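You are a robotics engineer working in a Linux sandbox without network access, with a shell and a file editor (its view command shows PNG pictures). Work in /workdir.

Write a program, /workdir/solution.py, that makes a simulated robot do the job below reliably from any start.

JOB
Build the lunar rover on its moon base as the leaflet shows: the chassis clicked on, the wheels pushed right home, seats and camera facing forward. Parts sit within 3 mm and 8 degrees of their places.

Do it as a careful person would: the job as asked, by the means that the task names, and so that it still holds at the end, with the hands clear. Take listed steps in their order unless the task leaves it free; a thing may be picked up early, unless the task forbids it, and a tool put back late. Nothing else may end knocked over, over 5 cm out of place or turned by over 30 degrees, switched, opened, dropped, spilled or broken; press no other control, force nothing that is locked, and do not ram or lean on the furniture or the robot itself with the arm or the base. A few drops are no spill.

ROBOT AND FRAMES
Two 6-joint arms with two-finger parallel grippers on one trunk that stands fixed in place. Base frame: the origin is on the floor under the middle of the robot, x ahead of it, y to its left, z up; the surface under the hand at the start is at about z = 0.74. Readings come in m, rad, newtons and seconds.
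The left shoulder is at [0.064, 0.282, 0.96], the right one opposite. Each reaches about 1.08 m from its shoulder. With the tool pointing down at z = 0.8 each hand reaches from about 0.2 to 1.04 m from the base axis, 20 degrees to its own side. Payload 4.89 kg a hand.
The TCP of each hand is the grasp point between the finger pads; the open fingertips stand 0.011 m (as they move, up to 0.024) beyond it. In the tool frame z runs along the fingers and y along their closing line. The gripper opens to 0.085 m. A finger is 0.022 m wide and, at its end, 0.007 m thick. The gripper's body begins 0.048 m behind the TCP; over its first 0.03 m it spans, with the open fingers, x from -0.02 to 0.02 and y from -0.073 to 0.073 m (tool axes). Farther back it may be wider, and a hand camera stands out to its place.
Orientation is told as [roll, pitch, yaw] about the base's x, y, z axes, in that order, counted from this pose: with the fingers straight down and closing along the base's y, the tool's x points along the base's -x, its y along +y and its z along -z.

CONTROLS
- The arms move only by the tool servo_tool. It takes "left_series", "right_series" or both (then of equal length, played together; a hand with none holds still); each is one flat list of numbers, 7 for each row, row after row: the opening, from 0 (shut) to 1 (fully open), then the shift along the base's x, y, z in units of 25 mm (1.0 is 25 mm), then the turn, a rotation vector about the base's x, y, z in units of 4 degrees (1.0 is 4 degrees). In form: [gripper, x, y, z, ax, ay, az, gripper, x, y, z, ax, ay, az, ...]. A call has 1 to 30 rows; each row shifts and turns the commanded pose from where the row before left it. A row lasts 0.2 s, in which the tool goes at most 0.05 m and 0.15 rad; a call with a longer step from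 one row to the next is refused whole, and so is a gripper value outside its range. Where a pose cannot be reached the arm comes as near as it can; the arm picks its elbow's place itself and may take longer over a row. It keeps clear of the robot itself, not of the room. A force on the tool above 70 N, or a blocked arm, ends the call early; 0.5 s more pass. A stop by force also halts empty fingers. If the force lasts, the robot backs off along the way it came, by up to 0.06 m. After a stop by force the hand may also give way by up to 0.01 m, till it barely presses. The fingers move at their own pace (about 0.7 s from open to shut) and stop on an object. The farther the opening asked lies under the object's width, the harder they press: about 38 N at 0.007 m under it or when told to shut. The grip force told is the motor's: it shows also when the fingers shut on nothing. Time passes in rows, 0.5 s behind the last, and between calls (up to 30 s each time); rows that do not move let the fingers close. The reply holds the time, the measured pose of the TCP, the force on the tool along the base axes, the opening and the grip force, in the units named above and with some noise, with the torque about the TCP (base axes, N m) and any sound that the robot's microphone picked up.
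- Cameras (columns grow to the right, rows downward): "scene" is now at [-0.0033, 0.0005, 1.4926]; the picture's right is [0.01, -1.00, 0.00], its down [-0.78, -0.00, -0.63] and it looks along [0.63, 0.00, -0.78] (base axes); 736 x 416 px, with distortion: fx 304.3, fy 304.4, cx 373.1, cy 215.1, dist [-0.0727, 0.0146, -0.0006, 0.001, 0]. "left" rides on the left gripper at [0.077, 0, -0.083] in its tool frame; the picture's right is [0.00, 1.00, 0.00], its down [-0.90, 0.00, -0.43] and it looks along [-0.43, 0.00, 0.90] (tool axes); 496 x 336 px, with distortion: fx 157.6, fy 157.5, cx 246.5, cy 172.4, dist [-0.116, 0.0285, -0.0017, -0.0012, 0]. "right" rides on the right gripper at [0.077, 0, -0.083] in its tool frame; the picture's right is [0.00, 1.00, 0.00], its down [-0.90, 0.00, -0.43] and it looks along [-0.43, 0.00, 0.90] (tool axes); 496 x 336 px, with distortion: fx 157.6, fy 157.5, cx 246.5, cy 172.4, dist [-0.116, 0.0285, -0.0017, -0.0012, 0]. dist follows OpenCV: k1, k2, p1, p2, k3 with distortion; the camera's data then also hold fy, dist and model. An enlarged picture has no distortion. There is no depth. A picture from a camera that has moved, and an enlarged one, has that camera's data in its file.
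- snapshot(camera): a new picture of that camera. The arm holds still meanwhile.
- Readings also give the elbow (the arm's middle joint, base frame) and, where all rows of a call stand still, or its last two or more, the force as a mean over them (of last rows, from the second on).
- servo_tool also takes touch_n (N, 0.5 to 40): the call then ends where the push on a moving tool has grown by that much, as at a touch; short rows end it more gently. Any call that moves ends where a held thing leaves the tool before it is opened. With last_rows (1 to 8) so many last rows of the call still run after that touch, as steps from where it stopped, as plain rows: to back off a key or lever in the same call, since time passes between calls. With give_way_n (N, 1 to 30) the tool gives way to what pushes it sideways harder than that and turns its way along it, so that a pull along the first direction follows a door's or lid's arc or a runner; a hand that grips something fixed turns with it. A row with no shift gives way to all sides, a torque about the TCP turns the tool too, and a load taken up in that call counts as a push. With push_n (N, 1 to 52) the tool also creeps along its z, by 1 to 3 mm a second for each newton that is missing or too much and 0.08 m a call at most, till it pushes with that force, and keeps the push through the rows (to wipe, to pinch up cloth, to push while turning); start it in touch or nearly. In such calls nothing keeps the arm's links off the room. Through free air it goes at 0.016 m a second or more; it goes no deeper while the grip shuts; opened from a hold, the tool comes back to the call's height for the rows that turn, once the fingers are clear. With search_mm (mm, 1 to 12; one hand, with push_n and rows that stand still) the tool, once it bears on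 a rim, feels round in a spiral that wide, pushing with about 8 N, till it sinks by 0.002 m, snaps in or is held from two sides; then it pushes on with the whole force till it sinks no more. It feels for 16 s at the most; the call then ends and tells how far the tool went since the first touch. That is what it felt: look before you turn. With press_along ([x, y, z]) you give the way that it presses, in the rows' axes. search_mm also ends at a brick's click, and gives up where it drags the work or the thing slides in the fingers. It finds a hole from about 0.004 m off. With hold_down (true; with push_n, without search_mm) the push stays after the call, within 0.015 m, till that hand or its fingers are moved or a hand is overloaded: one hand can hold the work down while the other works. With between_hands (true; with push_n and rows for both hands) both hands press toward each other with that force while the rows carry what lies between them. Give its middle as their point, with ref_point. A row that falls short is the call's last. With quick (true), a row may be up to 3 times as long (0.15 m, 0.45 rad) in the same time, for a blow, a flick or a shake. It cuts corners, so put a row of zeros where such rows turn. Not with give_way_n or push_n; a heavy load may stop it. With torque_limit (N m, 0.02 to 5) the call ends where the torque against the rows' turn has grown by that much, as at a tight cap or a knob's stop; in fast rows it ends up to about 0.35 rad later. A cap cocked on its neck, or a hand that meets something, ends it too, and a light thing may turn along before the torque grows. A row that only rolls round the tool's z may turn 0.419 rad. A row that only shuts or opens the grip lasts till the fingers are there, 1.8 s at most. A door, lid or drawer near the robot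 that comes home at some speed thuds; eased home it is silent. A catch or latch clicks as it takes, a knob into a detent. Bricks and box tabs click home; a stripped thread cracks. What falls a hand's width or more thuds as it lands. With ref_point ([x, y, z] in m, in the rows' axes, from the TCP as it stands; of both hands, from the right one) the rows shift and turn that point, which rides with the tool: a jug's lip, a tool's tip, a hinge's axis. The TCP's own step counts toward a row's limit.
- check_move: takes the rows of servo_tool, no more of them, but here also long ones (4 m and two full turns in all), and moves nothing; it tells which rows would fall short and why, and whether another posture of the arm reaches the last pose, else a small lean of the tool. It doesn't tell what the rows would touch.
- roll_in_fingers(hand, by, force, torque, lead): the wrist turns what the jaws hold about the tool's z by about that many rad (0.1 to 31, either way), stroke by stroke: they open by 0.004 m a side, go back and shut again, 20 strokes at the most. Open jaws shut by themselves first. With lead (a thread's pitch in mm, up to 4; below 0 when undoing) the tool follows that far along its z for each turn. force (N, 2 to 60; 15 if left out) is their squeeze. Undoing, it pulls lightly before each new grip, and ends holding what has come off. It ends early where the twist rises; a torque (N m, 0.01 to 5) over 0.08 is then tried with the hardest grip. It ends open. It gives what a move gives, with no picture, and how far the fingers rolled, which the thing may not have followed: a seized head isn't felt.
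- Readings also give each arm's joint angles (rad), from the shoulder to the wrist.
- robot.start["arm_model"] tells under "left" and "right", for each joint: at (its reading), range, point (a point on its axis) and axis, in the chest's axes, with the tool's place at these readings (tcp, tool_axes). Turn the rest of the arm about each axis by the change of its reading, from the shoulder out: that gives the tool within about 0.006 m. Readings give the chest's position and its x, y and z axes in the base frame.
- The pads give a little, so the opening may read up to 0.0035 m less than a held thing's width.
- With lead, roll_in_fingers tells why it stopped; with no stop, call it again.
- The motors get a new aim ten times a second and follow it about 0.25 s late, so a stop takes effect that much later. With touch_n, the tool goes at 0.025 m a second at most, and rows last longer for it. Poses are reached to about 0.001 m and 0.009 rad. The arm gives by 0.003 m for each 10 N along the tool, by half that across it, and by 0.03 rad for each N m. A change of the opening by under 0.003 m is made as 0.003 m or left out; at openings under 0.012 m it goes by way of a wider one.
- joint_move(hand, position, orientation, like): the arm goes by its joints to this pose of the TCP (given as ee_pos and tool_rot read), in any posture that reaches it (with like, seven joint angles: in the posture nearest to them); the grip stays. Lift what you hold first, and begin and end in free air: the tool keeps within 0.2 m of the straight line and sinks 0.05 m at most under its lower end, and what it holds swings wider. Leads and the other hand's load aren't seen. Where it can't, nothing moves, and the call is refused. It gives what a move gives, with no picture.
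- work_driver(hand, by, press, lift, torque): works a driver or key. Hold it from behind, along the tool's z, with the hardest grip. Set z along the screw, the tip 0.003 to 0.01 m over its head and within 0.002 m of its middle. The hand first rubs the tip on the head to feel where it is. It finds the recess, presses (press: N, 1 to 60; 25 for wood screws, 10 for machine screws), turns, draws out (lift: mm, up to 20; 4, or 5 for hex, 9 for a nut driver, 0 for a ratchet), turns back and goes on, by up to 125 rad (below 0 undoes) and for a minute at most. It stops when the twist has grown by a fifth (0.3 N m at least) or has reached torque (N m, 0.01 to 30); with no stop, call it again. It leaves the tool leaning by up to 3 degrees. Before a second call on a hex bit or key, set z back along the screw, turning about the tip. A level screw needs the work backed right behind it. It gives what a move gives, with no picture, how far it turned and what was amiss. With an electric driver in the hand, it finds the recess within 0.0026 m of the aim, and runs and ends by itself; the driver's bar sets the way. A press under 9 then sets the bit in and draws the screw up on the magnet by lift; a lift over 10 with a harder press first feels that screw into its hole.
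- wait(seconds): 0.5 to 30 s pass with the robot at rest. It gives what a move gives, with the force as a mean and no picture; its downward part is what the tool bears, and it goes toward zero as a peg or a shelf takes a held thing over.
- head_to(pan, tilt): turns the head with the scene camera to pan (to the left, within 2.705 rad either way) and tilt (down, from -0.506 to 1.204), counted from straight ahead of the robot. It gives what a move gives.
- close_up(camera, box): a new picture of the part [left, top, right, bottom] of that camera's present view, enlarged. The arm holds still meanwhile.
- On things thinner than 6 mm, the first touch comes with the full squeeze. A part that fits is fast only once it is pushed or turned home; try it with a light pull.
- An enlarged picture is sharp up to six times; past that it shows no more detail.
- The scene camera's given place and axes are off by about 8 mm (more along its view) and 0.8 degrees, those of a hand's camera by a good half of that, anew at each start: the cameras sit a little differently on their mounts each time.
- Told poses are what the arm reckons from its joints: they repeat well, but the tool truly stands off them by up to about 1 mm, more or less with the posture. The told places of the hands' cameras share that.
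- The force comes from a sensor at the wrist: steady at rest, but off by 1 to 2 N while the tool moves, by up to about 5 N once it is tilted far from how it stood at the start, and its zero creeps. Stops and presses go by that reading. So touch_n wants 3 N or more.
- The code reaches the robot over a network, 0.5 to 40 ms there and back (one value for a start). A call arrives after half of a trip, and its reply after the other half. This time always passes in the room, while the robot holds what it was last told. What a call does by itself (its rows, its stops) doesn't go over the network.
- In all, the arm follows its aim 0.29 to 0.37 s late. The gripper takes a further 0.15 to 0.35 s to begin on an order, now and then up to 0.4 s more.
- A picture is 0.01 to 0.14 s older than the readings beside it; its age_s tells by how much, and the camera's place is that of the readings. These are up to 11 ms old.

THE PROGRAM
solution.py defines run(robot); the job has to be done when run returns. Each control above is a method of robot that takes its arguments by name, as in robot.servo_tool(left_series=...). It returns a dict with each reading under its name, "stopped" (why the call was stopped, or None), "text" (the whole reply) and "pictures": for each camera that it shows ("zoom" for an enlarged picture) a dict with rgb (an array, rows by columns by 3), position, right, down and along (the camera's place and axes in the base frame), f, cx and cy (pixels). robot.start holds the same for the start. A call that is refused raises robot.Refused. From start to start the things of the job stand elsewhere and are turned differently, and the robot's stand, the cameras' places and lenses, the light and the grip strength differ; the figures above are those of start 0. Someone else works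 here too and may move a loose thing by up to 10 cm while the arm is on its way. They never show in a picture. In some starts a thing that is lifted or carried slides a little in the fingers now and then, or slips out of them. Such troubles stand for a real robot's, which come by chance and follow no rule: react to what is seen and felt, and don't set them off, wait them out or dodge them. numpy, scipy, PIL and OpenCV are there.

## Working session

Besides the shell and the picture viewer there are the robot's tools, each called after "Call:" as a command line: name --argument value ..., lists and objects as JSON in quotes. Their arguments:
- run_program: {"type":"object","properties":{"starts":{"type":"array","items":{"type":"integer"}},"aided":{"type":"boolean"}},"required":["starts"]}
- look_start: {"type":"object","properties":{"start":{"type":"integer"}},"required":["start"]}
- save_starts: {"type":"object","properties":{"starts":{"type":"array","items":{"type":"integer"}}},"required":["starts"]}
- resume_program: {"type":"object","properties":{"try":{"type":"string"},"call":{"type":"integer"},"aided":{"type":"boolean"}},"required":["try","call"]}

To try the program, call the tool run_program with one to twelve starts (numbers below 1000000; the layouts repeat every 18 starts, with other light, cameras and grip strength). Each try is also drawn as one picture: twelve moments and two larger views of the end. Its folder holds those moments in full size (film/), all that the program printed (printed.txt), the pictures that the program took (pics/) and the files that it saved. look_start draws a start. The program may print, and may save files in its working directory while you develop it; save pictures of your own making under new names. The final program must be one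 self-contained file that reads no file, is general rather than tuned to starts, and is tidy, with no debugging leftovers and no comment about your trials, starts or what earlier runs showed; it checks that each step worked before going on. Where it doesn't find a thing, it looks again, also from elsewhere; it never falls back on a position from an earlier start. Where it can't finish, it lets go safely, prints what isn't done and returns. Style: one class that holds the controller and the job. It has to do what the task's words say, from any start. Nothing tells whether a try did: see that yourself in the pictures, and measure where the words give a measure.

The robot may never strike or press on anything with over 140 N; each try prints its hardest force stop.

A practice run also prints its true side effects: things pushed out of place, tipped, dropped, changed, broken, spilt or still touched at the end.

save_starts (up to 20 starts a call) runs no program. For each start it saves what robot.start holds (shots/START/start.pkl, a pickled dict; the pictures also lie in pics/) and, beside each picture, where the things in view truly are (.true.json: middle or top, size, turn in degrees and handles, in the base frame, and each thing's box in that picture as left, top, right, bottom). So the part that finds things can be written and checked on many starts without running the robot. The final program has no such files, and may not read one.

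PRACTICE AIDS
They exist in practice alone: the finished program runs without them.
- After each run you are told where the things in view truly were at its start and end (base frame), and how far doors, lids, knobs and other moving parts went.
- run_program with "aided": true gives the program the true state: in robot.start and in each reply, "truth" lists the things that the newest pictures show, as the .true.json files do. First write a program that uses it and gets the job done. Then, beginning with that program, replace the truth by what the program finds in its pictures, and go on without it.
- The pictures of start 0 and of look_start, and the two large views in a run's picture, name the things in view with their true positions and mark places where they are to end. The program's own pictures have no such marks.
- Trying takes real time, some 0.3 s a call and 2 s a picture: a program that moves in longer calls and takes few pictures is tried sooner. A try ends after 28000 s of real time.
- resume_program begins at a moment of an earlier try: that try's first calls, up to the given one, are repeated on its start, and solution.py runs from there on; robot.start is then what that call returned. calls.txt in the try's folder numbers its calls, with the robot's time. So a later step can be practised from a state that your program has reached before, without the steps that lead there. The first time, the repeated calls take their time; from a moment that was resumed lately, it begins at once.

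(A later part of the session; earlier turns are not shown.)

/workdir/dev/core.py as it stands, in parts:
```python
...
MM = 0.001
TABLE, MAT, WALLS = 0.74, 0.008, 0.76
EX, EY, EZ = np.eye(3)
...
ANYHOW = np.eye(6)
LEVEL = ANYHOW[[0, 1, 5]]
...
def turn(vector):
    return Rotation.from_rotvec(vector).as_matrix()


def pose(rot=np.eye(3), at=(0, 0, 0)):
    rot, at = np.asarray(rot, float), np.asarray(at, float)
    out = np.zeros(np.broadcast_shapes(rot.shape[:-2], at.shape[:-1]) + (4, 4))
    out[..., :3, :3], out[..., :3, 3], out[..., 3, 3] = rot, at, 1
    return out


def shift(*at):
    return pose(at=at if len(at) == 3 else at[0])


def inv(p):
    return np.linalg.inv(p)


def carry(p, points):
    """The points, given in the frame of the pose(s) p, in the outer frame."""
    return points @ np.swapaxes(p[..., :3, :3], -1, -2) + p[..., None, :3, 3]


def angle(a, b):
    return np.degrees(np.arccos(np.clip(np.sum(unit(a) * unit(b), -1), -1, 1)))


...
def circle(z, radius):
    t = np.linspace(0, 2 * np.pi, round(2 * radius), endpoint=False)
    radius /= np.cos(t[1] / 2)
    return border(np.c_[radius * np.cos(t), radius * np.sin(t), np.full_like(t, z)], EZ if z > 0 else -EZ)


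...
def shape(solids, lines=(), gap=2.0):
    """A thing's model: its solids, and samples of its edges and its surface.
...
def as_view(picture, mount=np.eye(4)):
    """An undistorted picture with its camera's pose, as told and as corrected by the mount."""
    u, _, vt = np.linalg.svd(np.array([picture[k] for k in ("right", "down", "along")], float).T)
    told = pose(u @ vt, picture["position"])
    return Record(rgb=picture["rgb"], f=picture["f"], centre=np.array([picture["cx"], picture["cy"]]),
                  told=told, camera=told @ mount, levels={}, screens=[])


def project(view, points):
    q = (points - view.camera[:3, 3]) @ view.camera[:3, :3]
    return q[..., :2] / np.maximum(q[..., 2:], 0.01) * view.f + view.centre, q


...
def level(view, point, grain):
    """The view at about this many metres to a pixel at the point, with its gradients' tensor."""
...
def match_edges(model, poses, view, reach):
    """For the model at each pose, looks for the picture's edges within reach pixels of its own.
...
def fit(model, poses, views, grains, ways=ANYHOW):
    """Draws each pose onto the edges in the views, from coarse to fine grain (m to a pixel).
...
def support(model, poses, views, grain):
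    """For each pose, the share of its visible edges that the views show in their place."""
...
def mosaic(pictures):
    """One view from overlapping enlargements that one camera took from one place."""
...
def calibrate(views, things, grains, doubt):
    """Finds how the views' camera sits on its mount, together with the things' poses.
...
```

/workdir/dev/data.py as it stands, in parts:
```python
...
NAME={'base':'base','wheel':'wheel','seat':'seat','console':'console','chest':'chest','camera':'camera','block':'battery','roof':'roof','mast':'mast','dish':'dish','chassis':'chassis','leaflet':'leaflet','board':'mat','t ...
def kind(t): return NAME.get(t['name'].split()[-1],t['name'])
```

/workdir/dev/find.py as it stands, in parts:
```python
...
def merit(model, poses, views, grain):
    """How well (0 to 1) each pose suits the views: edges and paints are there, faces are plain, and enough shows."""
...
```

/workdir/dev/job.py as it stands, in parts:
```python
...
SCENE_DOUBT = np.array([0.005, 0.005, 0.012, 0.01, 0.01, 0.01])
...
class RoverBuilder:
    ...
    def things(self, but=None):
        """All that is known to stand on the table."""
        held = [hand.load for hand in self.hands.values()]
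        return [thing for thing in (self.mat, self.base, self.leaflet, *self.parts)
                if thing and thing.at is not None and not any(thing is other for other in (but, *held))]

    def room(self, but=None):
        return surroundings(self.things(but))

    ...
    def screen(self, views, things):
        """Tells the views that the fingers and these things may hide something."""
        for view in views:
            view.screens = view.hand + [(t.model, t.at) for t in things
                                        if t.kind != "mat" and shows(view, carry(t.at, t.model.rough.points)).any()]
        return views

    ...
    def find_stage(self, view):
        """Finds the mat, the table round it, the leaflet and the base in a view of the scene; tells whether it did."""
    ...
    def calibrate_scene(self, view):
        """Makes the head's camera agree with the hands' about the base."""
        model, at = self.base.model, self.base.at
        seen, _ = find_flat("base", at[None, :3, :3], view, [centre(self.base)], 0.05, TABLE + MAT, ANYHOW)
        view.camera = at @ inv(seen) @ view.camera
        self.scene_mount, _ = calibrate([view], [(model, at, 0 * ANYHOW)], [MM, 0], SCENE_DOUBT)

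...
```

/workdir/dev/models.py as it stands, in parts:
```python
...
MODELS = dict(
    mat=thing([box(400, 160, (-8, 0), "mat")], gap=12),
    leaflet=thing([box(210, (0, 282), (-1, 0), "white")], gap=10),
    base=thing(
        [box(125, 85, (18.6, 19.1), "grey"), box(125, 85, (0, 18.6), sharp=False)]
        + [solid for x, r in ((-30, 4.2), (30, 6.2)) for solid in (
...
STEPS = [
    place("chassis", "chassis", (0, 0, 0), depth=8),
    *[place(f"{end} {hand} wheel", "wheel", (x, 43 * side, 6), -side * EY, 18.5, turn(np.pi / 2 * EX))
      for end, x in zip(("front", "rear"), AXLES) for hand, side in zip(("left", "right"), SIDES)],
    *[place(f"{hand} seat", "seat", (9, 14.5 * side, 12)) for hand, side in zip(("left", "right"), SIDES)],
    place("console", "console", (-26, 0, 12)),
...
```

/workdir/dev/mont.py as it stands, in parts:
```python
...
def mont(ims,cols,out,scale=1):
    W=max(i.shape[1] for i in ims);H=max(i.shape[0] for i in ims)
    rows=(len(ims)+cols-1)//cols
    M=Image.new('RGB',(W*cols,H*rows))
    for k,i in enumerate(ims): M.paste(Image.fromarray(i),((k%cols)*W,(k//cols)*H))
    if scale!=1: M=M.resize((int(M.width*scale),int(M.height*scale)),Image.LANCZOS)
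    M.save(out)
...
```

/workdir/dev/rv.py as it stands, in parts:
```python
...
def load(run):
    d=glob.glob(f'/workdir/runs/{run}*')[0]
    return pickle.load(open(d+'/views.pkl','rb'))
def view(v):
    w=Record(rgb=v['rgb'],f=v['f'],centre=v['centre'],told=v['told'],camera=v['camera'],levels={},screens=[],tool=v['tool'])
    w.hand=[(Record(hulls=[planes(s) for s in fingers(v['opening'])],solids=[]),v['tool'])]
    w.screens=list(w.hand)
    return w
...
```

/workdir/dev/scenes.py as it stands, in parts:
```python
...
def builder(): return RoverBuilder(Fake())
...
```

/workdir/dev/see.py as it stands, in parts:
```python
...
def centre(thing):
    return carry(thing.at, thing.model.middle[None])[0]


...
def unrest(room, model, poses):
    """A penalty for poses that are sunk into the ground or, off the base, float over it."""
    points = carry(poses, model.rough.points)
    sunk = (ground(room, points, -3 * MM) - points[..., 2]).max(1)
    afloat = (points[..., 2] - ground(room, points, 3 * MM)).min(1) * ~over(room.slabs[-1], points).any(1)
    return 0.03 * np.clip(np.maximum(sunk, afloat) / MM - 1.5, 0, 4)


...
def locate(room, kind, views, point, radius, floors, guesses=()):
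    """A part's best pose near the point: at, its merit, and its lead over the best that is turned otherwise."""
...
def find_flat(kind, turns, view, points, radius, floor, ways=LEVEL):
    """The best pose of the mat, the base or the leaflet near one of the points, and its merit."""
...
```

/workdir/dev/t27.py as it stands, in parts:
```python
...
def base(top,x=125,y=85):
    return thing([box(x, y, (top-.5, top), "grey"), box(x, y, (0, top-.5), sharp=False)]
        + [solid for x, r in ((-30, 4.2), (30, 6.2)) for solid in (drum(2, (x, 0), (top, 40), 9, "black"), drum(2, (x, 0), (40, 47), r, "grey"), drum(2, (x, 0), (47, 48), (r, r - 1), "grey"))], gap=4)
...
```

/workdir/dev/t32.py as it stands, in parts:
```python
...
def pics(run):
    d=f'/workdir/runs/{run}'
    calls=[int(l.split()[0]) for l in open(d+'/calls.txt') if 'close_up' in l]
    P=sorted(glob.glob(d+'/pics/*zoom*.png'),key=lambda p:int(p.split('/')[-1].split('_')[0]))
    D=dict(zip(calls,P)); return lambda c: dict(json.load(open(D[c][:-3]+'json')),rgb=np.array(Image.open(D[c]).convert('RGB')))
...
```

View /tmp/o.png

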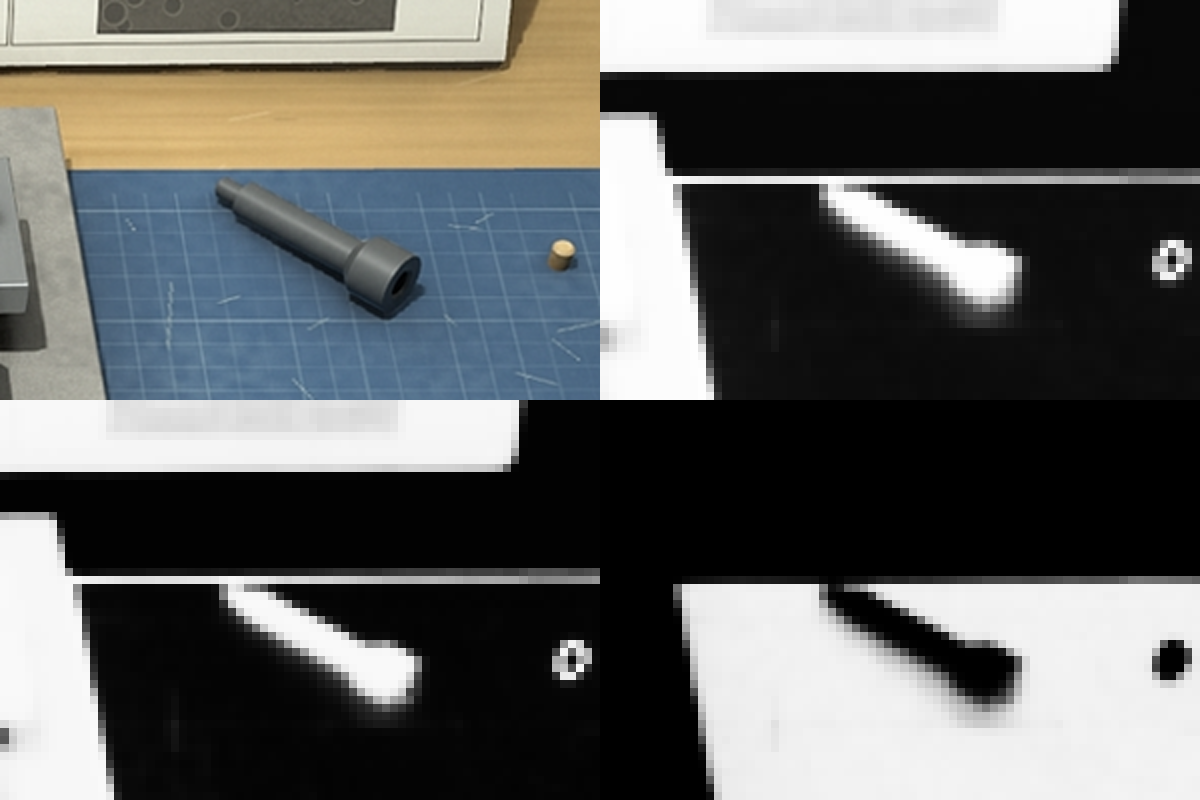

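```bash
cd /workdir/dev; cat >> t32.py <<'E'
    def ov(w,T,grain,scale=3):
        L=level(w,T[:3,3],grain); f=match_edges(M,T[None],L,2.0); k=w.f/L.f
        c=project(w,carry(T,M.middle[None])[0])[0].astype(int); x0,y0=max(c[0]-100,0),max(c[1]-100,0)
        im=cv2.resize(np.ascontiguousarray(w.rgb[y0:y0+200,x0:x0+200]),None,fx=scale,fy=scale,interpolation=cv2.INTER_CUBIC)
        im=np.pad(im,((0,200*scale-im.shape[0]),(0,200*scale-im.shape[1]),(0,0)))
        for uv,wt,s,m in zip(f.uv[0],f.weight[0],f.sure[0],f.miss[0]):
            if wt>0:
                p=(((uv+.5)*k-[x0,y0])*scale-.5)*16
                cv2.circle(im,(int(p[0]),int(p[1])),24,(0,255,0) if s>0.4 and abs(m)<1 else (255,255,0) if s>.4 else (255,0,255),-1,cv2.LINE_AA,4)
        return im
    f0=locate(room,'mast',[v],true,.02,[.748]); f1=locate(room,'mast',hv,true,.02,[.746])
    print(support(M,f0.at,[v],.5*MM),merit(M,f0.at,[v],.5*MM),unrest(room,M,f0.at[None]),support(M,f1.at,hv,.5*MM),merit(M,f1.at,hv,.5*MM))
    V=[u for u in load('028_start153') if 571<u['call']<=578]; vs=[view(u) for u in V]
    f2=locate(room,'mast',vs,np.array([.661,-.308,.756]),.02,[.746]); print(f2.merit,centre(f2),support(M,f2.at,vs,.5*MM))
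    mont([ov(v,f0.at,.5*MM),ov(hv[0],f1.at,.5*MM),ov(hv[1],f1.at,.5*MM),ov(vs[0],f2.at,.5*MM),ov(vs[1],f2.at,.5*MM)],3,'/tmp/o.png')
E
PYTHONPATH=.:$PYTHONPATH python t32.py | tail -2
```

```text
[0.426] [0.357] [0.] [0.464] [0.434]
0.43670546667259 [ 0.659 -0.306  0.76 ] [0.549]
```

View /tmp/o.png

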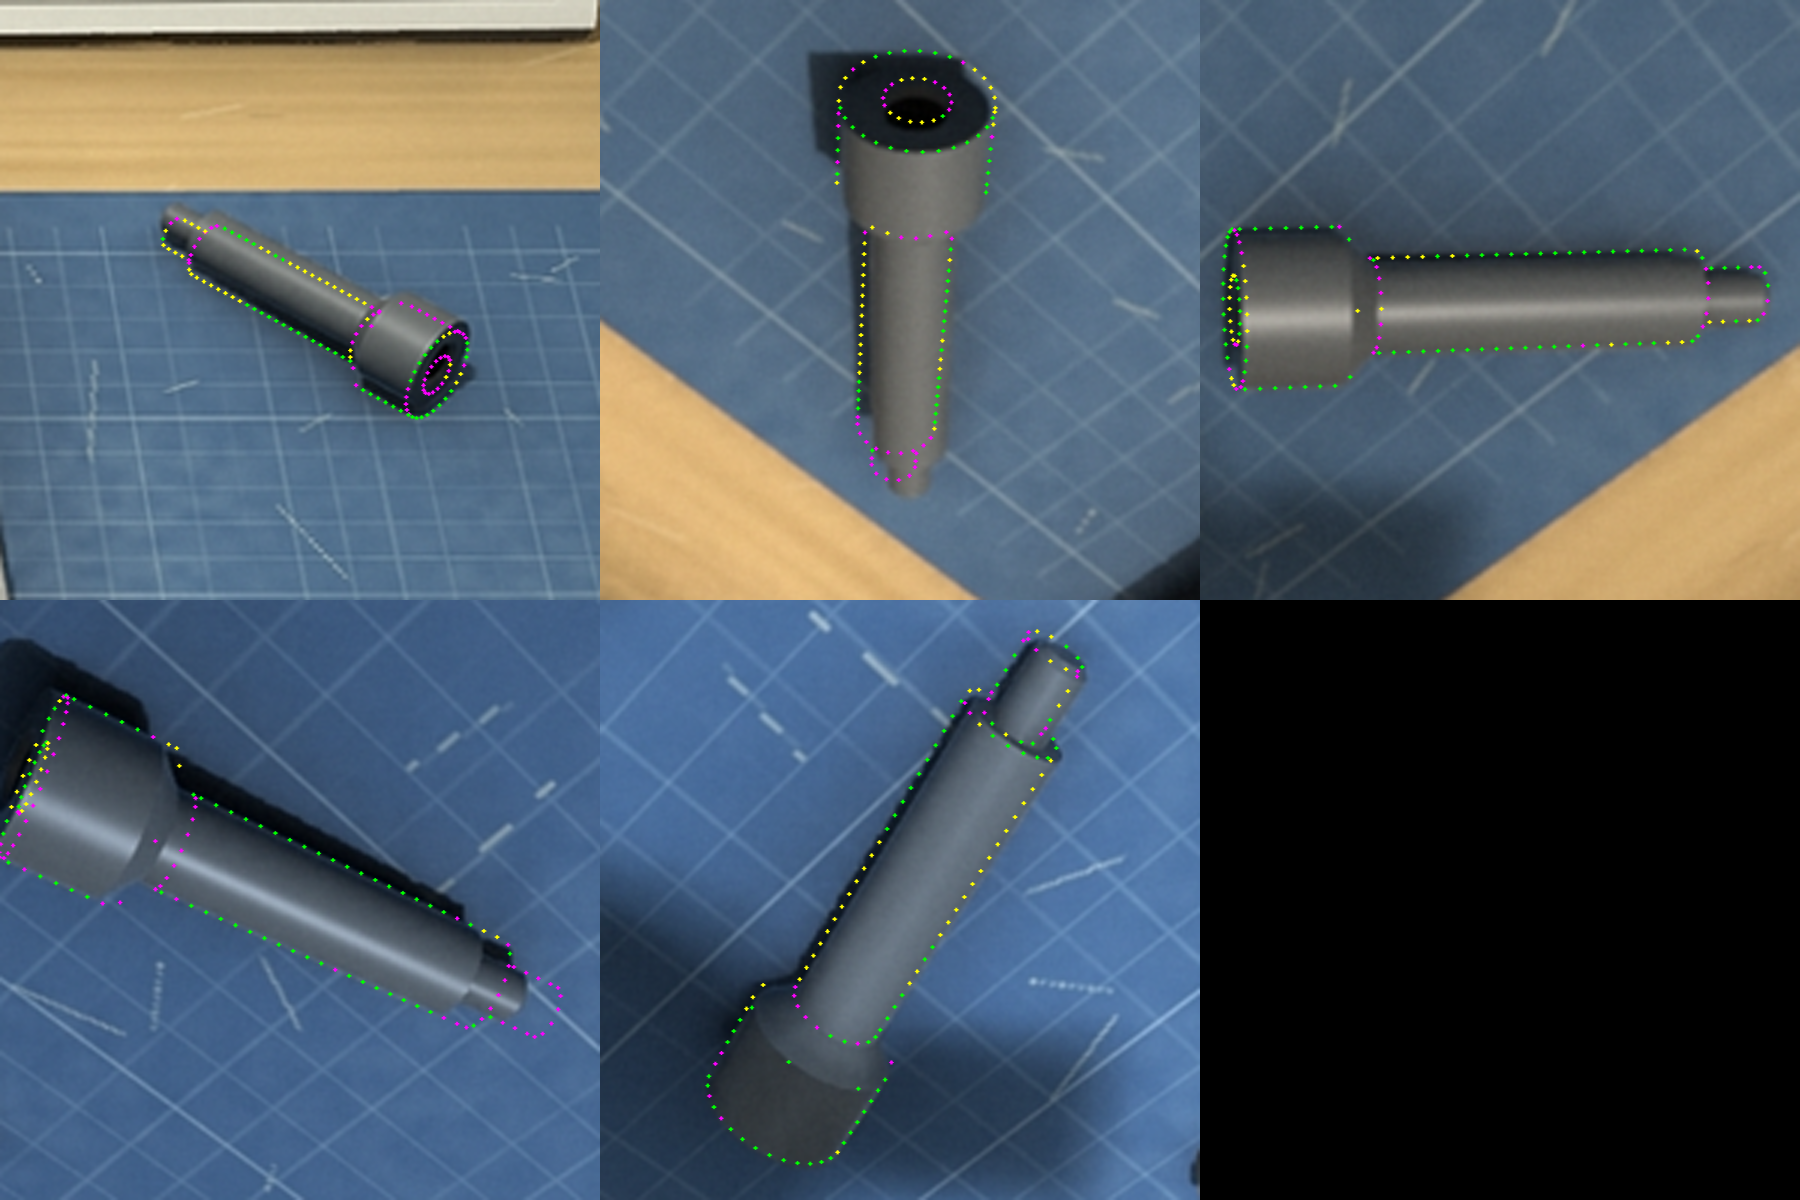

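```bash
cd /workdir/dev; cat > t33.py <<'E'
from t32 import *
import os
def case_head(run,calls,first=None):
    get=pics(run); first=[int(l.split()[0]) for l in open(f'/workdir/runs/{run}/calls.txt') if 'close_up' in l][:12]
    me=builder(); v=as_view(mosaic([get(c) for c in first])); v.hand=[]; me.find_stage(v)
    me.base.at=pose(turn([0,0,np.radians(-88.6)]),[.6927,-.028,.748]); me.calibrate_scene(v)
    v=as_view(mosaic([get(c) for c in calls]),me.scene_mount); v.hand=[]; me.find_stage(v)
    for p,s in zip(me.parts[:12],STEPS[:12]): p.at=me.base.at@s.home; p.step=s
    me.screen([v],me.things()); return me,v
def jitter(room,f,views,n=40,seed=0):
    M=f.model; lone=len(views)==1; R=np.random.default_rng(seed)
    ways=np.diag([1,1,.3,.7,.7,1]) if lone else ANYHOW
    c=centre(f); P=shift(c+R.normal(0,2*MM,(n,3))*[1,1,.3 if lone else 1])@pose(turn(R.normal(0,.05,(n,3))))@shift(-c)@f.at
    P=fit(M,P,views,[.5*MM],ways); s=merit(M,P,views,.5*MM)-unrest(room,M,P)*(.3 if lone else 1)
    return np.sort(s)[::-1][:6], carry(P[s.argmax()],M.middle[None])[0], angle(P[s.argmax()][:3,2],EZ)
if __name__=='__main__':
    for run,calls,true in (('034_start2025',range(485,497),[.733,-.229,.756]),('028_start153',range(582,594),[.661,-.308,.756])):
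        me,v=case_head(run,calls); room=me.room(); true=np.array(true)
        f=locate(room,'mast',[v],true,.02,[.748]); print(run,f.merit,centre(f),jitter(room,f,[v]))
    V=[u for u in load('028_start153') if 571<u['call']<=578]; vs=[view(u) for u in V]
    f=locate(room,'mast',vs,np.array([.661,-.308,.756]),.02,[.746]); print(f.merit,centre(f),jitter(room,f,vs))
E
PYTHONPATH=.:$PYTHONPATH python t33.py; cat tsall.sh ts.py
```

```text
034_start2025 0.35916983661304325 [ 0.714 -0.229  0.757] (array([0.371, 0.37 , 0.368, 0.368, 0.367, 0.366]), array([ 0.716, -0.229,  0.757]), np.float64(97.13330582964522))
028_start153 0.5846553260708184 [ 0.661 -0.309  0.757] (array([0.632, 0.631, 0.63 , 0.63 , 0.629, 0.628]), array([ 0.659, -0.308,  0.758]), np.float64(94.77692544975552))
0.43670546667259 [ 0.659 -0.306  0.76 ] (array([0.587, 0.532, 0.482, 0.479, 0.47 , 0.442]), array([ 0.661, -0.308,  0.757]), np.float64(94.33606452551511))
#!/bin/bash
N=($(ls /tmp/sc | sed 's/.pkl//')); H=$((${#N[@]}/2)); (OMP_NUM_THREADS=1 timeout 570 python ts.py ${N[@]:0:$H} > /tmp/a.txt 2>&1 & OMP_NUM_THREADS=1 timeout 570 python ts.py ${N[@]:$H} > /tmp/b.txt 2>&1; wait); cat /tmp/a.txt /tmp/b.txt
from scenes import *
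import job,time
np.set_printoptions(precision=2,suppress=True,linewidth=200)
def go(name,verbose=False):
    pic,mount,base,tr=pickle.load(open(f'/tmp/sc/{name}.pkl','rb'))
    me=builder(); me.base=Record(kind='base',model=MODELS['base'],at=base); me.scene_mount=mount
    v=as_view(pic,mount); v.hand=[]; me.find_stage(v); F=[]
    def loc(*a,**k): F.append(locate(*a,**k)); return F[-1]
    job.locate=loc; t0=time.time(); me.spot(v,[],me.bench); line=f'{name} {len(F)} {time.time()-t0:.0f}s '
    for p in me.parts:
        if p.at is None: line+=f'[{p.kind} MISSING] '; continue
        c=centre(p); t=min([t for t in tr if kind(t)==p.kind],key=lambda t:np.linalg.norm(t['centre']-c)); d=np.linalg.norm(t['centre']-c)*1e3
        s=next((f for f in F if f.at is p.at),None); s=s.merit if s else 0
        riv=max([(f.merit,f.kind) for f in F if f.kind!=p.kind and np.linalg.norm((centre(f)-c)[:2])<.022],default=(0,''))
        if d>12 or s<.66 or riv[0]>s-.05: line+=f"{p.kind} {s:.2f}{'!!%.0f'%d if d>12 else ''}{f'({riv[1]} {riv[0]:.2f})' if riv[0]>s-.05 else ''} "
    print(line,flush=True)
    if verbose:
        for f in F:
            c=centre(f); t=min(tr,key=lambda t:np.linalg.norm(t['centre']-c)); print(f'   {f.kind} {f.merit:.2f} T{angle(f.at[:3,2],EZ):.0f} on {kind(t)} {np.linalg.norm(t["centre"]-c)*1e3:.0f}') if f.merit>.55 and np.linalg.norm(t['centre']-c)<.04 else 0
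    return me,v,F
if __name__=='__main__':
    for n in sys.argv[1:]: go(n,len(sys.argv)==2)
```

```bash
cd /workdir/dev; cat > /tmp/a.py <<'E'
from t33 import *
for run,calls in (('034_start2025',range(485,497)),('028_start153',range(582,594))):
    get=pics(run); first=[int(l.split()[0]) for l in open(f'/workdir/runs/{run}/calls.txt') if 'close_up' in l][:12]
    me=builder(); v=as_view(mosaic([get(c) for c in first])); v.hand=[]; print(me.find_stage(v),me.base.at[:3,3],me.mat.at[:3,3])
    me.base.at=pose(turn([0,0,np.radians(-88.6)]),[.6927,-.028,.748]); me.calibrate_scene(v); print(me.scene_mount, merit(MODELS['base'],me.base.at,[v],.5*MM))
    me.calibrated=True; print(me.find_stage(v),me.base.at[:3,3],me.mat.at[:3,3],merit(MODELS['mat'],me.mat.at,[v],2*MM))
    v=as_view(mosaic([get(c) for c in calls]),me.scene_mount); v.hand=[]; print(me.find_stage(v),me.base.at[:3,3],me.mat.at[:3,3]); print(get(first[0])['position'],get(first[0])['along'],get(calls[0])['position'],get(calls[0])['along'])
E
PYTHONPATH=.:$PYTHONPATH python /tmp/a.py
```

```text
True [ 0.674 -0.04   0.748] [ 0.594 -0.115  0.748]
[[ 1.     0.008 -0.003 -0.006]
 [-0.008  1.    -0.001 -0.002]
 [ 0.003  0.001  1.    -0.013]
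 [ 0.     0.     0.     1.   ]] [0.602]
True [ 0.693 -0.028  0.748] [ 0.598 -0.103  0.748] [0.57]
True [ 0.693 -0.028  0.748] [ 0.598 -0.103  0.748]
[-0.0054, -0.0001, 1.49] [0.6047, -0.0007, -0.7965] [-0.0054, -0.0001, 1.49] [0.6047, -0.0007, -0.7965]
True [ 0.683 -0.026  0.748] [ 0.605 -0.099  0.748]
[[ 1.    -0.001  0.004 -0.002]
 [ 0.001  1.    -0.009  0.003]
 [-0.004  0.009  1.    -0.002]
 [ 0.     0.     0.     1.   ]] [0.853]
True [ 0.693 -0.028  0.748] [ 0.61  -0.1    0.748] [0.682]
True [ 0.693 -0.028  0.748] [ 0.61  -0.1    0.748]
[-0.0053, 0.0, 1.4902] [0.6053, 0.0001, -0.796] [-0.0053, 0.0, 1.4902] [0.6053, 0.0002, -0.796]
```

```bash
cd /workdir/dev; cat > /tmp/a.py <<'E'
from t33 import *
run='034_start2025'
get=pics(run); first=[int(l.split()[0]) for l in open(f'/workdir/runs/{run}/calls.txt') if 'close_up' in l][:12]
me=builder(); v=as_view(mosaic([get(c) for c in first])); v.hand=[]; me.find_stage(v); M=MODELS['base']
def ov(w,T,M=M,grain=.5*MM,scale=1.5):
    L=level(w,T[:3,3],grain); f=match_edges(M,T[None],L,2.0); k=w.f/L.f
    c=project(w,carry(T,M.middle[None])[0])[0].astype(int); x0,y0=max(c[0]-260,0),max(c[1]-160,0)
    im=cv2.resize(np.ascontiguousarray(w.rgb[y0:y0+320,x0:x0+520]),None,fx=scale,fy=scale,interpolation=cv2.INTER_CUBIC)
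    for uv,wt,s,m in zip(f.uv[0],f.weight[0],f.sure[0],f.miss[0]):
        if wt>0:
            p=(((uv+.5)*k-[x0,y0])*scale-.5)*16
            cv2.circle(im,(int(p[0]),int(p[1])),24,(0,255,0) if s>0.4 and abs(m)<1 else (255,255,0) if s>.4 else (255,0,255),-1,cv2.LINE_AA,4)
    return im
ims=[ov(v,me.base.at)]; print(merit(M,me.base.at,[v],.5*MM),me.base.at)
for yaw in (-88.6,91.4):
    v.camera=v.told.copy()
    at=pose(turn([0,0,np.radians(yaw)]),[.6927,-.028,.748])
    seen,s=find_flat('base',at[None,:3,:3],v,[carry(at,M.middle[None])[0]],.05,TABLE+MAT,ANYHOW); print(s,seen)
    if yaw<0: ims.append(ov(v,seen))
    v.camera=at@inv(seen)@v.camera; print(inv(v.told)@v.camera)
    m,_=calibrate([v],[(M,at,0*ANYHOW)],[MM,0],SCENE_DOUBT); print(m,merit(M,at,[v],.5*MM)); ims.append(ov(v,at))
mont(ims,2,'/tmp/o.png')
E
PYTHONPATH=.:$PYTHONPATH python /tmp/a.py
```

```text
[0.519] [[-0.025 -1.     0.     0.674]
 [ 1.    -0.025  0.    -0.04 ]
 [ 0.     0.     1.     0.748]
 [ 0.     0.     0.     1.   ]]
0.6862040227687292 [[ 0.05   0.995 -0.082  0.688]
 [-0.998  0.047 -0.038 -0.037]
 [-0.034  0.084  0.996  0.74 ]
 [ 0.     0.     0.     1.   ]]
[[ 0.999  0.002  0.045 -0.054]
 [-0.005  0.997  0.082 -0.092]
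 [-0.044 -0.082  0.996 -0.006]
 [ 0.     0.     0.     1.   ]]
[[ 1.     0.008 -0.003 -0.006]
 [-0.008  1.    -0.001 -0.002]
 [ 0.003  0.001  1.    -0.013]
 [ 0.     0.     0.     1.   ]] [0.602]
0.688905277579573 [[-0.05  -0.995 -0.082  0.689]
 [ 0.998 -0.047 -0.039 -0.037]
 [ 0.035 -0.084  0.996  0.739]
 [ 0.     0.     0.     1.   ]]
[[ 0.999  0.001  0.045 -0.055]
 [-0.005  0.997  0.083 -0.093]
 [-0.045 -0.083  0.996 -0.006]
 [ 0.     0.     0.     1.   ]]
[[ 1.     0.008 -0.003 -0.006]
 [-0.008  1.    -0.001 -0.001]
 [ 0.003  0.001  1.    -0.014]
 [ 0.     0.     0.     1.   ]] [0.601]
```

View /tmp/o.png

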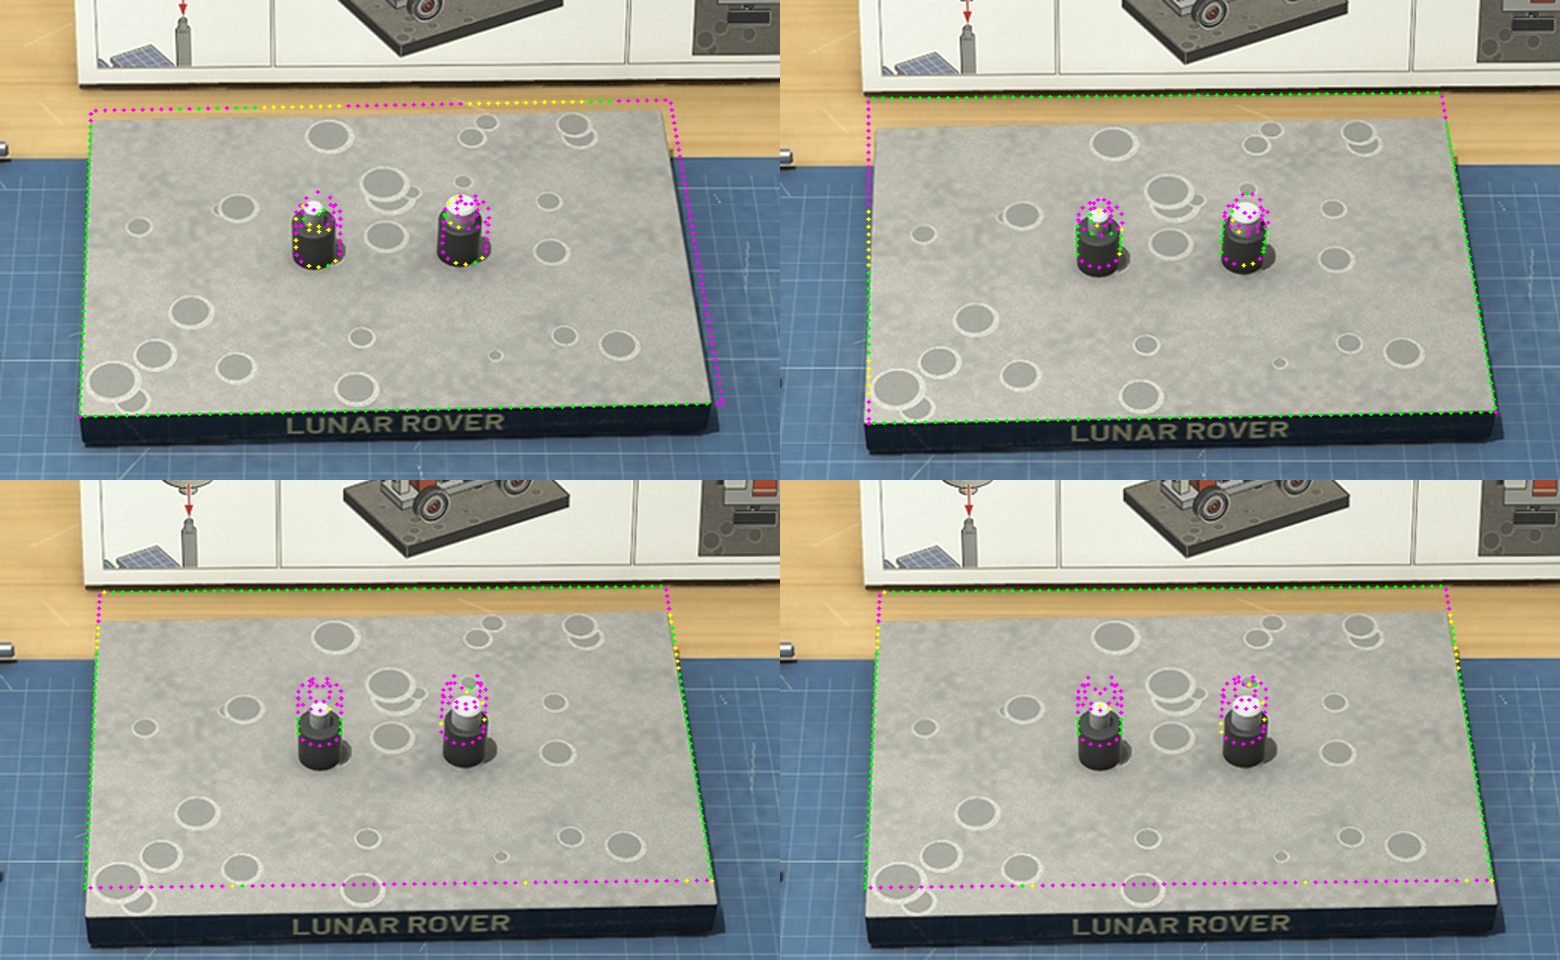

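```bash
cd /workdir/dev; ls /tmp/sc | wc -l; ls /tmp/mosaic*.pkl | wc -l; nproc; free -g | head -2; cat data.py; cat > t34.py <<'E'
"""collect first-scene mosaics of all whole runs -> /tmp/first/NAME.pkl = (pic, truth of the layout)"""
from t32 import *
import os
os.makedirs('/tmp/first',exist_ok=True)
for L in range(18): pickle.dump(pickle.load(open(f'/tmp/mosaic{L}.pkl','rb')),open(f'/tmp/first/L{L}.pkl','wb'))
for d in sorted(glob.glob('/workdir/runs/0*')):
    n=os.path.basename(d)
    if int(n[:3])<18 or n[:3] in('020','021','030','031','032','033') or os.path.exists(f'/tmp/first/{n}.pkl'): continue
    J=sorted(glob.glob(d+'/pics/*_zoom.json'),key=lambda p:int(p.split('/')[-1].split('_')[0]))[:12]
    tiles=[dict(json.load(open(j)),rgb=np.array(Image.open(j[:-4]+'png').convert('RGB'))) for j in J]
    if len(tiles)<12 or any(t['position'][2]<1.4 for t in tiles): print('skip',n); continue
    pickle.dump((mosaic(tiles),pickle.load(open(f"/tmp/mosaic{int(n.split('start')[1])%18}.pkl",'rb'))[1]),open(f'/tmp/first/{n}.pkl','wb'))
E
PYTHONPATH=.:$PYTHONPATH python t34.py; ls /tmp/first | wc -l; python - <<'E'
import pickle
print([ (t['name'],t['centre'],t['yaw']) for t in pickle.load(open('/tmp/mosaic9.pkl','rb'))[1] if 'base' in t['name'] or 'board' in t['name']])
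E
```

```text
27
18
2
               total        used        free      shared  buff/cache   available
Mem:               3           0           3           0           0           3
import pickle,glob,numpy as np
np.set_printoptions(precision=2,suppress=True,linewidth=190)
RUNS=sorted([d for p in('013','014','015') for d in glob.glob(f'/workdir/runs/{p}_start*')],key=lambda d:int(d.split('start')[-1])%18)
def load(L): return pickle.load(open(RUNS[L]+'/shots.pkl','rb'))
NAME={'base':'base','wheel':'wheel','seat':'seat','console':'console','chest':'chest','camera':'camera','block':'battery','roof':'roof','mast':'mast','dish':'dish','chassis':'chassis','leaflet':'leaflet','board':'mat','t-shirt':'shirt'}
def kind(t): return NAME.get(t['name'].split()[-1],t['name'])
skip 023_start84
81
[('moon base', [0.693, -0.028, 0.772], -89.0)]
```

```bash
cd /workdir/dev; cat > t35.py <<'E'
"""head calibration on all first scenes; args: old|new, extra noise factor, shard"""
from t32 import *
from data import kind
import sys,os
mode,noise,shard=sys.argv[1],float(sys.argv[2]),int(sys.argv[3])
names=sorted(n[:-4] for n in os.listdir('/tmp/first'))[shard::2] if len(sys.argv)<5 else sys.argv[4:]
R=np.random.default_rng(shard)
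for n in names:
    pic,tr=pickle.load(open(f'/tmp/first/{n}.pkl','rb'))
    t=next(t for t in tr if kind(t)=='base'); at=pose(turn([0,0,np.radians(t['yaw'])]),np.array(t['centre'])-[0,0,.024])
    me=builder(); v=as_view(pic); v.hand=[]
    v.told=v.told@pose(turn(R.normal(0,.008*noise,3)),R.normal(0,1,3)*[.005,.005,.012]*noise); v.camera=v.told.copy()
    t0=time.time(); ok=me.find_stage(v)
    if not ok: print(n,'NO STAGE',flush=True); continue
    s0=merit(MODELS['base'],me.base.at,[v],.7*MM)[0]; e0=(me.base.at-at)[:2,3]*1e3
    me.base.at=fit(MODELS['base'],at,[v],[],LEVEL)[0]; me.calibrate_scene(v); me.calibrated=True; me.base.at=at; me.find_stage(v)
    s=merit(MODELS['base'],at,[v],.5*MM)[0]; m=me.scene_mount
    print(f"{n:14s} first {s0:.2f} {e0.round()} base {s:.2f} mat {merit(MODELS['mat'],me.mat.at,[v],2*MM)[0]:.2f} {merit(MODELS['mat'],me.mat.at,[v],1*MM)[0]:.2f}",(me.mat.at[:2,3]*1e3).round(1),'mount',(m[:3,3]*1e3).round(),(Rotation.from_matrix(m[:3,:3]).as_rotvec()*1e3).round(),f'{time.time()-t0:.0f}s',flush=True)
E
export PYTHONPATH=.:$PYTHONPATH OMP_NUM_THREADS=1; (timeout 560 python t35.py old 0 0 > /tmp/a.txt 2>&1 & timeout 560 python t35.py old 0 1 > /tmp/b.txt 2>&1; wait); cat /tmp/a.txt /tmp/b.txt | sort > /tmp/old.txt; cat /tmp/old.txt
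```

```text
018_start0     first 0.76 [-0. -2.] base 0.88 mat 0.73 0.63 [610.9   0.7] mount [-5. -1. -4.] [-1.  3.  4.] 1s
018_start1     first 0.76 [-1. -1.] base 0.86 mat 0.73 0.62 [ 663.6 -107.7] mount [-1. -5.  5.] [-2.  0.  4.] 1s
018_start3     first 0.67 [17. 15.] base 0.86 mat 0.69 0.68 [607.8  45.2] mount [ 4.  1. 14.] [-9.  6. 20.] 1s
019_start0     first 0.76 [-0. -2.] base 0.88 mat 0.73 0.63 [610.9   0.7] mount [-5. -1. -4.] [-1.  3.  4.] 1s
019_start2     first 0.72 [22.  3.] base 0.85 mat 0.74 0.63 [649.5 -12.6] mount [4. 0. 0.] [-14.   1. -11.] 1s
019_start3     first 0.67 [17. 15.] base 0.86 mat 0.69 0.68 [607.8  45.2] mount [ 4.  1. 14.] [-9.  6. 20.] 1s
019_start4     first 0.64 [-0. 12.] base 0.88 mat 0.73 0.60 [610.8  98.8] mount [ 4.  3. 11.] [ 5.  8. -6.] 1s
019_start5     first 0.77 [ 6. 23.] base 0.88 mat 0.69 0.70 [545.9  63.6] mount [  2.   1. -11.] [-5. 23. 10.] 1s
019_start6     first 0.57 [ 1. -5.] base 0.87 mat 0.71 0.59 [632.7  33.7] mount [ -2.  -1. -12.] [-3. -4. 10.] 1s
022_start79    first 0.71 [5. 3.] base 0.87 mat 0.74 0.64 [660.9   0.4] mount [ -1.   1. -19.] [-5.  5.  7.] 1s
022_start80    first 0.64 [19. -2.] base 0.89 mat 0.72 0.72 [561.  -49.6] mount [-2. -1.  9.] [-14.   4.   3.] 1s
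022_start81    first 0.62 [-8.  4.] base 0.86 mat 0.68 0.57 [610.1 -99.2] mount [-1.  2. -7.] [ 6.  5. -2.] 1s
022_start82    first 0.67 [19.  6.] base 0.85 mat 0.67 0.57 [646.4 -75.1] mount [ 0. -1.  5.] [-11.   6.  10.] 1s
022_start83    first 0.66 [-4.  8.] base 0.88 mat 0.73 0.62 [710.7 -50.7] mount [ 3. -2. -5.] [-0.  5.  7.] 1s
022_start84    first 0.72 [ 10. -10.] base 0.84 mat 0.69 0.59 [710.9  50.1] mount [  0.   1. -17.] [ -7.  -6. -16.] 1s
022_start85    first 0.72 [9. 8.] base 0.87 mat 0.74 0.65 [610.9  48.9] mount [ 4. -3. -3.] [-10.   3.   9.] 1s
022_start86    first 0.83 [1. 3.] base 0.89 mat 0.69 0.70 [560.9  -0.2] mount [-0.  0. -4.] [-1.  3.  9.] 1s
022_start87    first 0.65 [7. 4.] base 0.88 mat 0.70 0.72 [511.2 -50.2] mount [ -0.   6. -15.] [-1.  4. -4.] 1s
022_start88    first 0.67 [  9. -11.] base 0.88 mat 0.73 0.62 [611.8  33.8] mount [-3. -3.  0.] [-9. -9.  1.] 1s
022_start89    first 0.74 [-8.  6.] base 0.88 mat 0.72 0.60 [ 650.7 -114.1] mount [ 4. -7. -2.] [-2.  3. -2.] 1s
022_start90    first 0.76 [-6. 11.] base 0.88 mat 0.76 0.62 [610.9   0.3] mount [ 1. -1.  2.] [ 4. 10.  7.] 1s
024_start103   first 0.77 [-2. -7.] base 0.88 mat 0.73 0.64 [610.9  49.6] mount [-1. -5. -2.] [-4. -5.  1.] 1s
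024_start107   first 0.61 [-14. -12.] base 0.89 mat 0.73 0.62 [ 650.7 -113.4] mount [-3. -6. -7.] [ 2. -9. -5.] 1s
024_start108   first 0.69 [-12.  12.] base 0.88 mat 0.75 0.66 [610.9   0.5] mount [ -0.  -2. -11.] [ 5. 14. 18.] 1s
024_start97    first 0.67 [-5.  5.] base 0.88 mat 0.75 0.67 [660.9   0.2] mount [-1. -3. 10.] [2. 5. 2.] 1s
024_start98    first 0.80 [5. 3.] base 0.89 mat 0.73 0.71 [561.  -50.9] mount [ 3.  1. -8.] [-3. -1. 11.] 1s
024_start99    first 0.61 [20.  6.] base 0.84 mat 0.69 0.58 [610.1 -98.7] mount [-4.  2. -0.] [-11.  10.   4.] 1s
025_start109   first 0.66 [9. 1.] base 0.88 mat 0.72 0.61 [ 663.7 -108.5] mount [0. 2. 2.] [-4.  2. -4.] 1s
025_start110   first 0.75 [-0.  0.] base 0.85 mat 0.71 0.58 [649.4 -12.8] mount [  3.   2. -10.] [ 0. -4. -2.] 1s
025_start111   first 0.65 [25. -1.] base 0.86 mat 0.69 0.64 [607.5  46.2] mount [-2.  3. 20.] [-9. -4. -6.] 1s
025_start112   first 0.63 [-22.   5.] base 0.89 mat 0.73 0.64 [610.9  99.2] mount [ 2. -8.  1.] [ 8.  5. -2.] 1s
025_start113   first 0.62 [15.  1.] base 0.89 mat 0.69 0.69 [545.9  63.5] mount [-2.  3.  2.] [-9.  3.  4.] 1s
025_start114   first 0.64 [-24. -14.] base 0.88 mat 0.71 0.61 [632.8  33.4] mount [-2. -5. -1.] [ 11. -10.   0.] 1s
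026_start118   first 0.66 [3. 1.] base 0.85 mat 0.70 0.58 [646.3 -74.1] mount [ -3.   0. -11.] [-2.  2. 12.] 1s
026_start119   first 0.74 [-3. 17.] base 0.88 mat 0.71 0.56 [710.5 -49.5] mount [1. 0. 2.] [ 3. 15.  0.] 1s
026_start120   first 0.71 [-7.  4.] base 0.85 mat 0.68 0.57 [710.8  49.1] mount [ 2. -1. -8.] [2. 4. 2.] 1s
026_start122   first 0.75 [3. 1.] base 0.88 mat 0.71 0.68 [561.  -1.] mount [ 3.  8. -4.] [ 5. -2.  9.] 1s
026_start123   first 0.82 [ -3. -11.] base 0.89 mat 0.69 0.73 [511.  -49.8] mount [-3. -2.  6.] [ 1. -9. -1.] 1s
026_start124   first 0.77 [17. -5.] base 0.88 mat 0.74 0.66 [612.   34.2] mount [ -2.   4. -12.] [-10.  -3.  -0.] 1s
027_start136   first 0.82 [3. 8.] base 0.86 mat 0.67 0.56 [646.2 -75.3] mount [ 1.  0. -7.] [-3.  7.  3.] 1s
027_start137   first 0.67 [-12. -17.] base 0.88 mat 0.72 0.59 [710.7 -50. ] mount [-3.  0. 11.] [ 10. -14.   4.] 1s
027_start138   first 0.82 [ 1. -1.] base 0.84 mat 0.67 0.55 [710.9  48.6] mount [ 0.  1. -1.] [-0. -1.  5.] 1s
027_start140   first 0.72 [-9. -8.] base 0.89 mat 0.71 0.71 [560.9   0. ] mount [-3. -4. -7.] [ 2. -4. -6.] 1s
027_start141   first 0.69 [-4.  5.] base 0.89 mat 0.71 0.73 [511.  -50.2] mount [ 1. -2. -5.] [1. 3. 4.] 1s
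027_start142   first 0.69 [-12.  -0.] base 0.87 mat 0.74 0.64 [611.9  34.8] mount [ -4.  -1. -11.] [ 5.  5. 13.] 1s
028_start144   first 0.59 [-3.  4.] base 0.88 mat 0.75 0.65 [610.9   0.4] mount [-2.  1. -6.] [ 2.  6. 14.] 1s
028_start146   first 0.79 [ 12. -17.] base 0.87 mat 0.69 0.58 [649.4 -12.6] mount [-2.  4. -9.] [ -6. -14. -10.] 1s
028_start147   first 0.66 [ 2. -9.] base 0.87 mat 0.73 0.63 [607.8  46.1] mount [ -3.   4. -22.] [-1. -3. -8.] 1s
028_start149   first 0.73 [-3. -1.] base 0.86 mat 0.69 0.69 [546.1  64.2] mount [-6.  1.  8.] [ 2.  4. 19.] 1s
028_start151   first 0.62 [2. 1.] base 0.88 mat 0.73 0.59 [660.6   0. ] mount [-1. -4.  7.] [-4.  2. -2.] 1s
028_start153   first 0.62 [-10.   2.] base 0.84 mat 0.68 0.55 [610.2 -99.1] mount [-4.  3. -2.] [9. 5. 7.] 1s
029_start162   first 0.61 [14.  8.] base 0.87 mat 0.75 0.64 [610.9   0.7] mount [-2.  2.  2.] [-7. 10.  7.] 1s
029_start164   first 0.71 [-2. 13.] base 0.86 mat 0.71 0.61 [649.4 -12.8] mount [ 6.  0. -5.] [  1.   7. -10.] 1s
029_start165   first 0.64 [3. 3.] base 0.82 mat 0.68 0.57 [607.6  47.2] mount [ -1.  10. -20.] [ 3.  6. 18.] 1s
029_start167   first 0.85 [-4. -6.] base 0.88 mat 0.69 0.70 [546.   63.7] mount [-4. -2.  3.] [ 2. -2. -8.] 1s
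029_start170   first 0.81 [-4.  5.] base 0.88 mat 0.69 0.68 [560.7 -50. ] mount [1. 4. 2.] [ 7.  5. -1.] 1s
029_start175   first 0.59 [13. -6.] base 0.88 mat 0.73 0.65 [610.9  49.2] mount [-2.  1.  1.] [-8. -5.  1.] 1s
034_start2016  first 0.50 [-5. -3.] base 0.87 mat 0.75 0.65 [611.    0.7] mount [ -5.   3. -12.] [ 6.  2. -2.] 1s
034_start2019  first 0.81 [-1. -7.] base 0.87 mat 0.73 0.62 [607.7  46. ] mount [-2. -1. -0.] [-0. -5.  4.] 1s
034_start2023  first 0.58 [-12.   5.] base 0.88 mat 0.74 0.65 [660.8   0.3] mount [ -0.   0. -18.] [ 5.  7. -3.] 1s
034_start2025  first 0.52 [-19. -12.] base 0.85 mat 0.66 0.55 [610.2 -99.2] mount [-6.  1. -5.] [16. -5.  6.] 1s
034_start2027  first 0.62 [2. 9.] base 0.88 mat 0.73 0.61 [710.7 -49.5] mount [ 0.  2. 13.] [ 4.  8. 11.] 1s
034_start2033  first 0.65 [10.  0.] base 0.88 mat 0.72 0.62 [ 651.  -113.9] mount [2. 1. 8.] [-4.  1. -0.] 1s
L0             first 0.78 [-4. -2.] base 0.84 mat 0.74 0.63 [610.8   0.8] mount [-6. -6. -0.] [-3.  3.  7.] 1s
L1             first 0.53 [-5.  1.] base 0.87 mat 0.70 0.59 [ 663.6 -108.8] mount [ -0.   3. -10.] [ 7. -0.  0.] 1s
L10            first 0.62 [-3.  1.] base 0.84 mat 0.70 0.59 [646.4 -74.8] mount [ -1.  -1. -10.] [ 1. -0.  5.] 1s
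L11            first 0.82 [5. 4.] base 0.87 mat 0.71 0.56 [710.5 -50.2] mount [ 2.  1. -5.] [-4.  3.  1.] 1s
L12            first 0.69 [-7.  3.] base 0.84 mat 0.68 0.61 [711.1  50.2] mount [  1.  -1. -14.] [ 0.  5. -2.] 1s
L13            first 0.60 [-14.   8.] base 0.88 mat 0.72 0.62 [610.7  49.9] mount [-0. -3.  1.] [ 7.  8. 15.] 1s
L14            first 0.73 [2. 8.] base 0.88 mat 0.68 0.70 [561.    0.3] mount [-0.  2. -6.] [  0.   9. -15.] 1s
L15            first 0.63 [-2. -8.] base 0.88 mat 0.70 0.73 [511.1 -50. ] mount [ -1.  -2. -27.] [-3. -8. -9.] 1s
L16            first 0.64 [-23.  -5.] base 0.88 mat 0.71 0.61 [611.9  34.5] mount [-2.  0. -8.] [15.  0.  7.] 1s
L17            first 0.76 [2. 8.] base 0.88 mat 0.73 0.63 [ 650.9 -113.1] mount [ 0.  3. -2.] [ 1.  8. -3.] 1s
L2             first 0.76 [  5. -15.] base 0.85 mat 0.74 0.62 [649.5 -12.6] mount [ 1. -1. -5.] [ -6. -16.  -8.] 1s
L3             first 0.68 [17. 15.] base 0.86 mat 0.66 0.66 [607.8  45.2] mount [ 4.  1. 14.] [-9.  6. 20.] 1s
L4             first 0.69 [-4.  3.] base 0.88 mat 0.70 0.61 [610.8  99.1] mount [ 1. -1.  9.] [ 3.  2. -4.] 1s
L5             first 0.71 [-6. -3.] base 0.88 mat 0.69 0.67 [545.9  63.4] mount [-4.  1. 13.] [6. 2. 6.] 1s
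L6             first 0.73 [ 1. 18.] base 0.87 mat 0.69 0.57 [632.6  33.7] mount [ 3. -7.  0.] [-7. 15.  9.] 1s
L7             first 0.71 [13.  2.] base 0.88 mat 0.74 0.63 [660.8  -0.2] mount [ 1.  3. -4.] [-6.  2. -9.] 1s
L8             first 0.69 [-10.   5.] base 0.89 mat 0.71 0.74 [561.  -49.8] mount [-1. -3. -2.] [4. 7. 0.] 1s
L9             first 0.59 [-14.   4.] base 0.86 mat 0.70 0.61 [610.1 -99.3] mount [ -1.  -4. -13.] [ 4.  6. 11.] 1s
```

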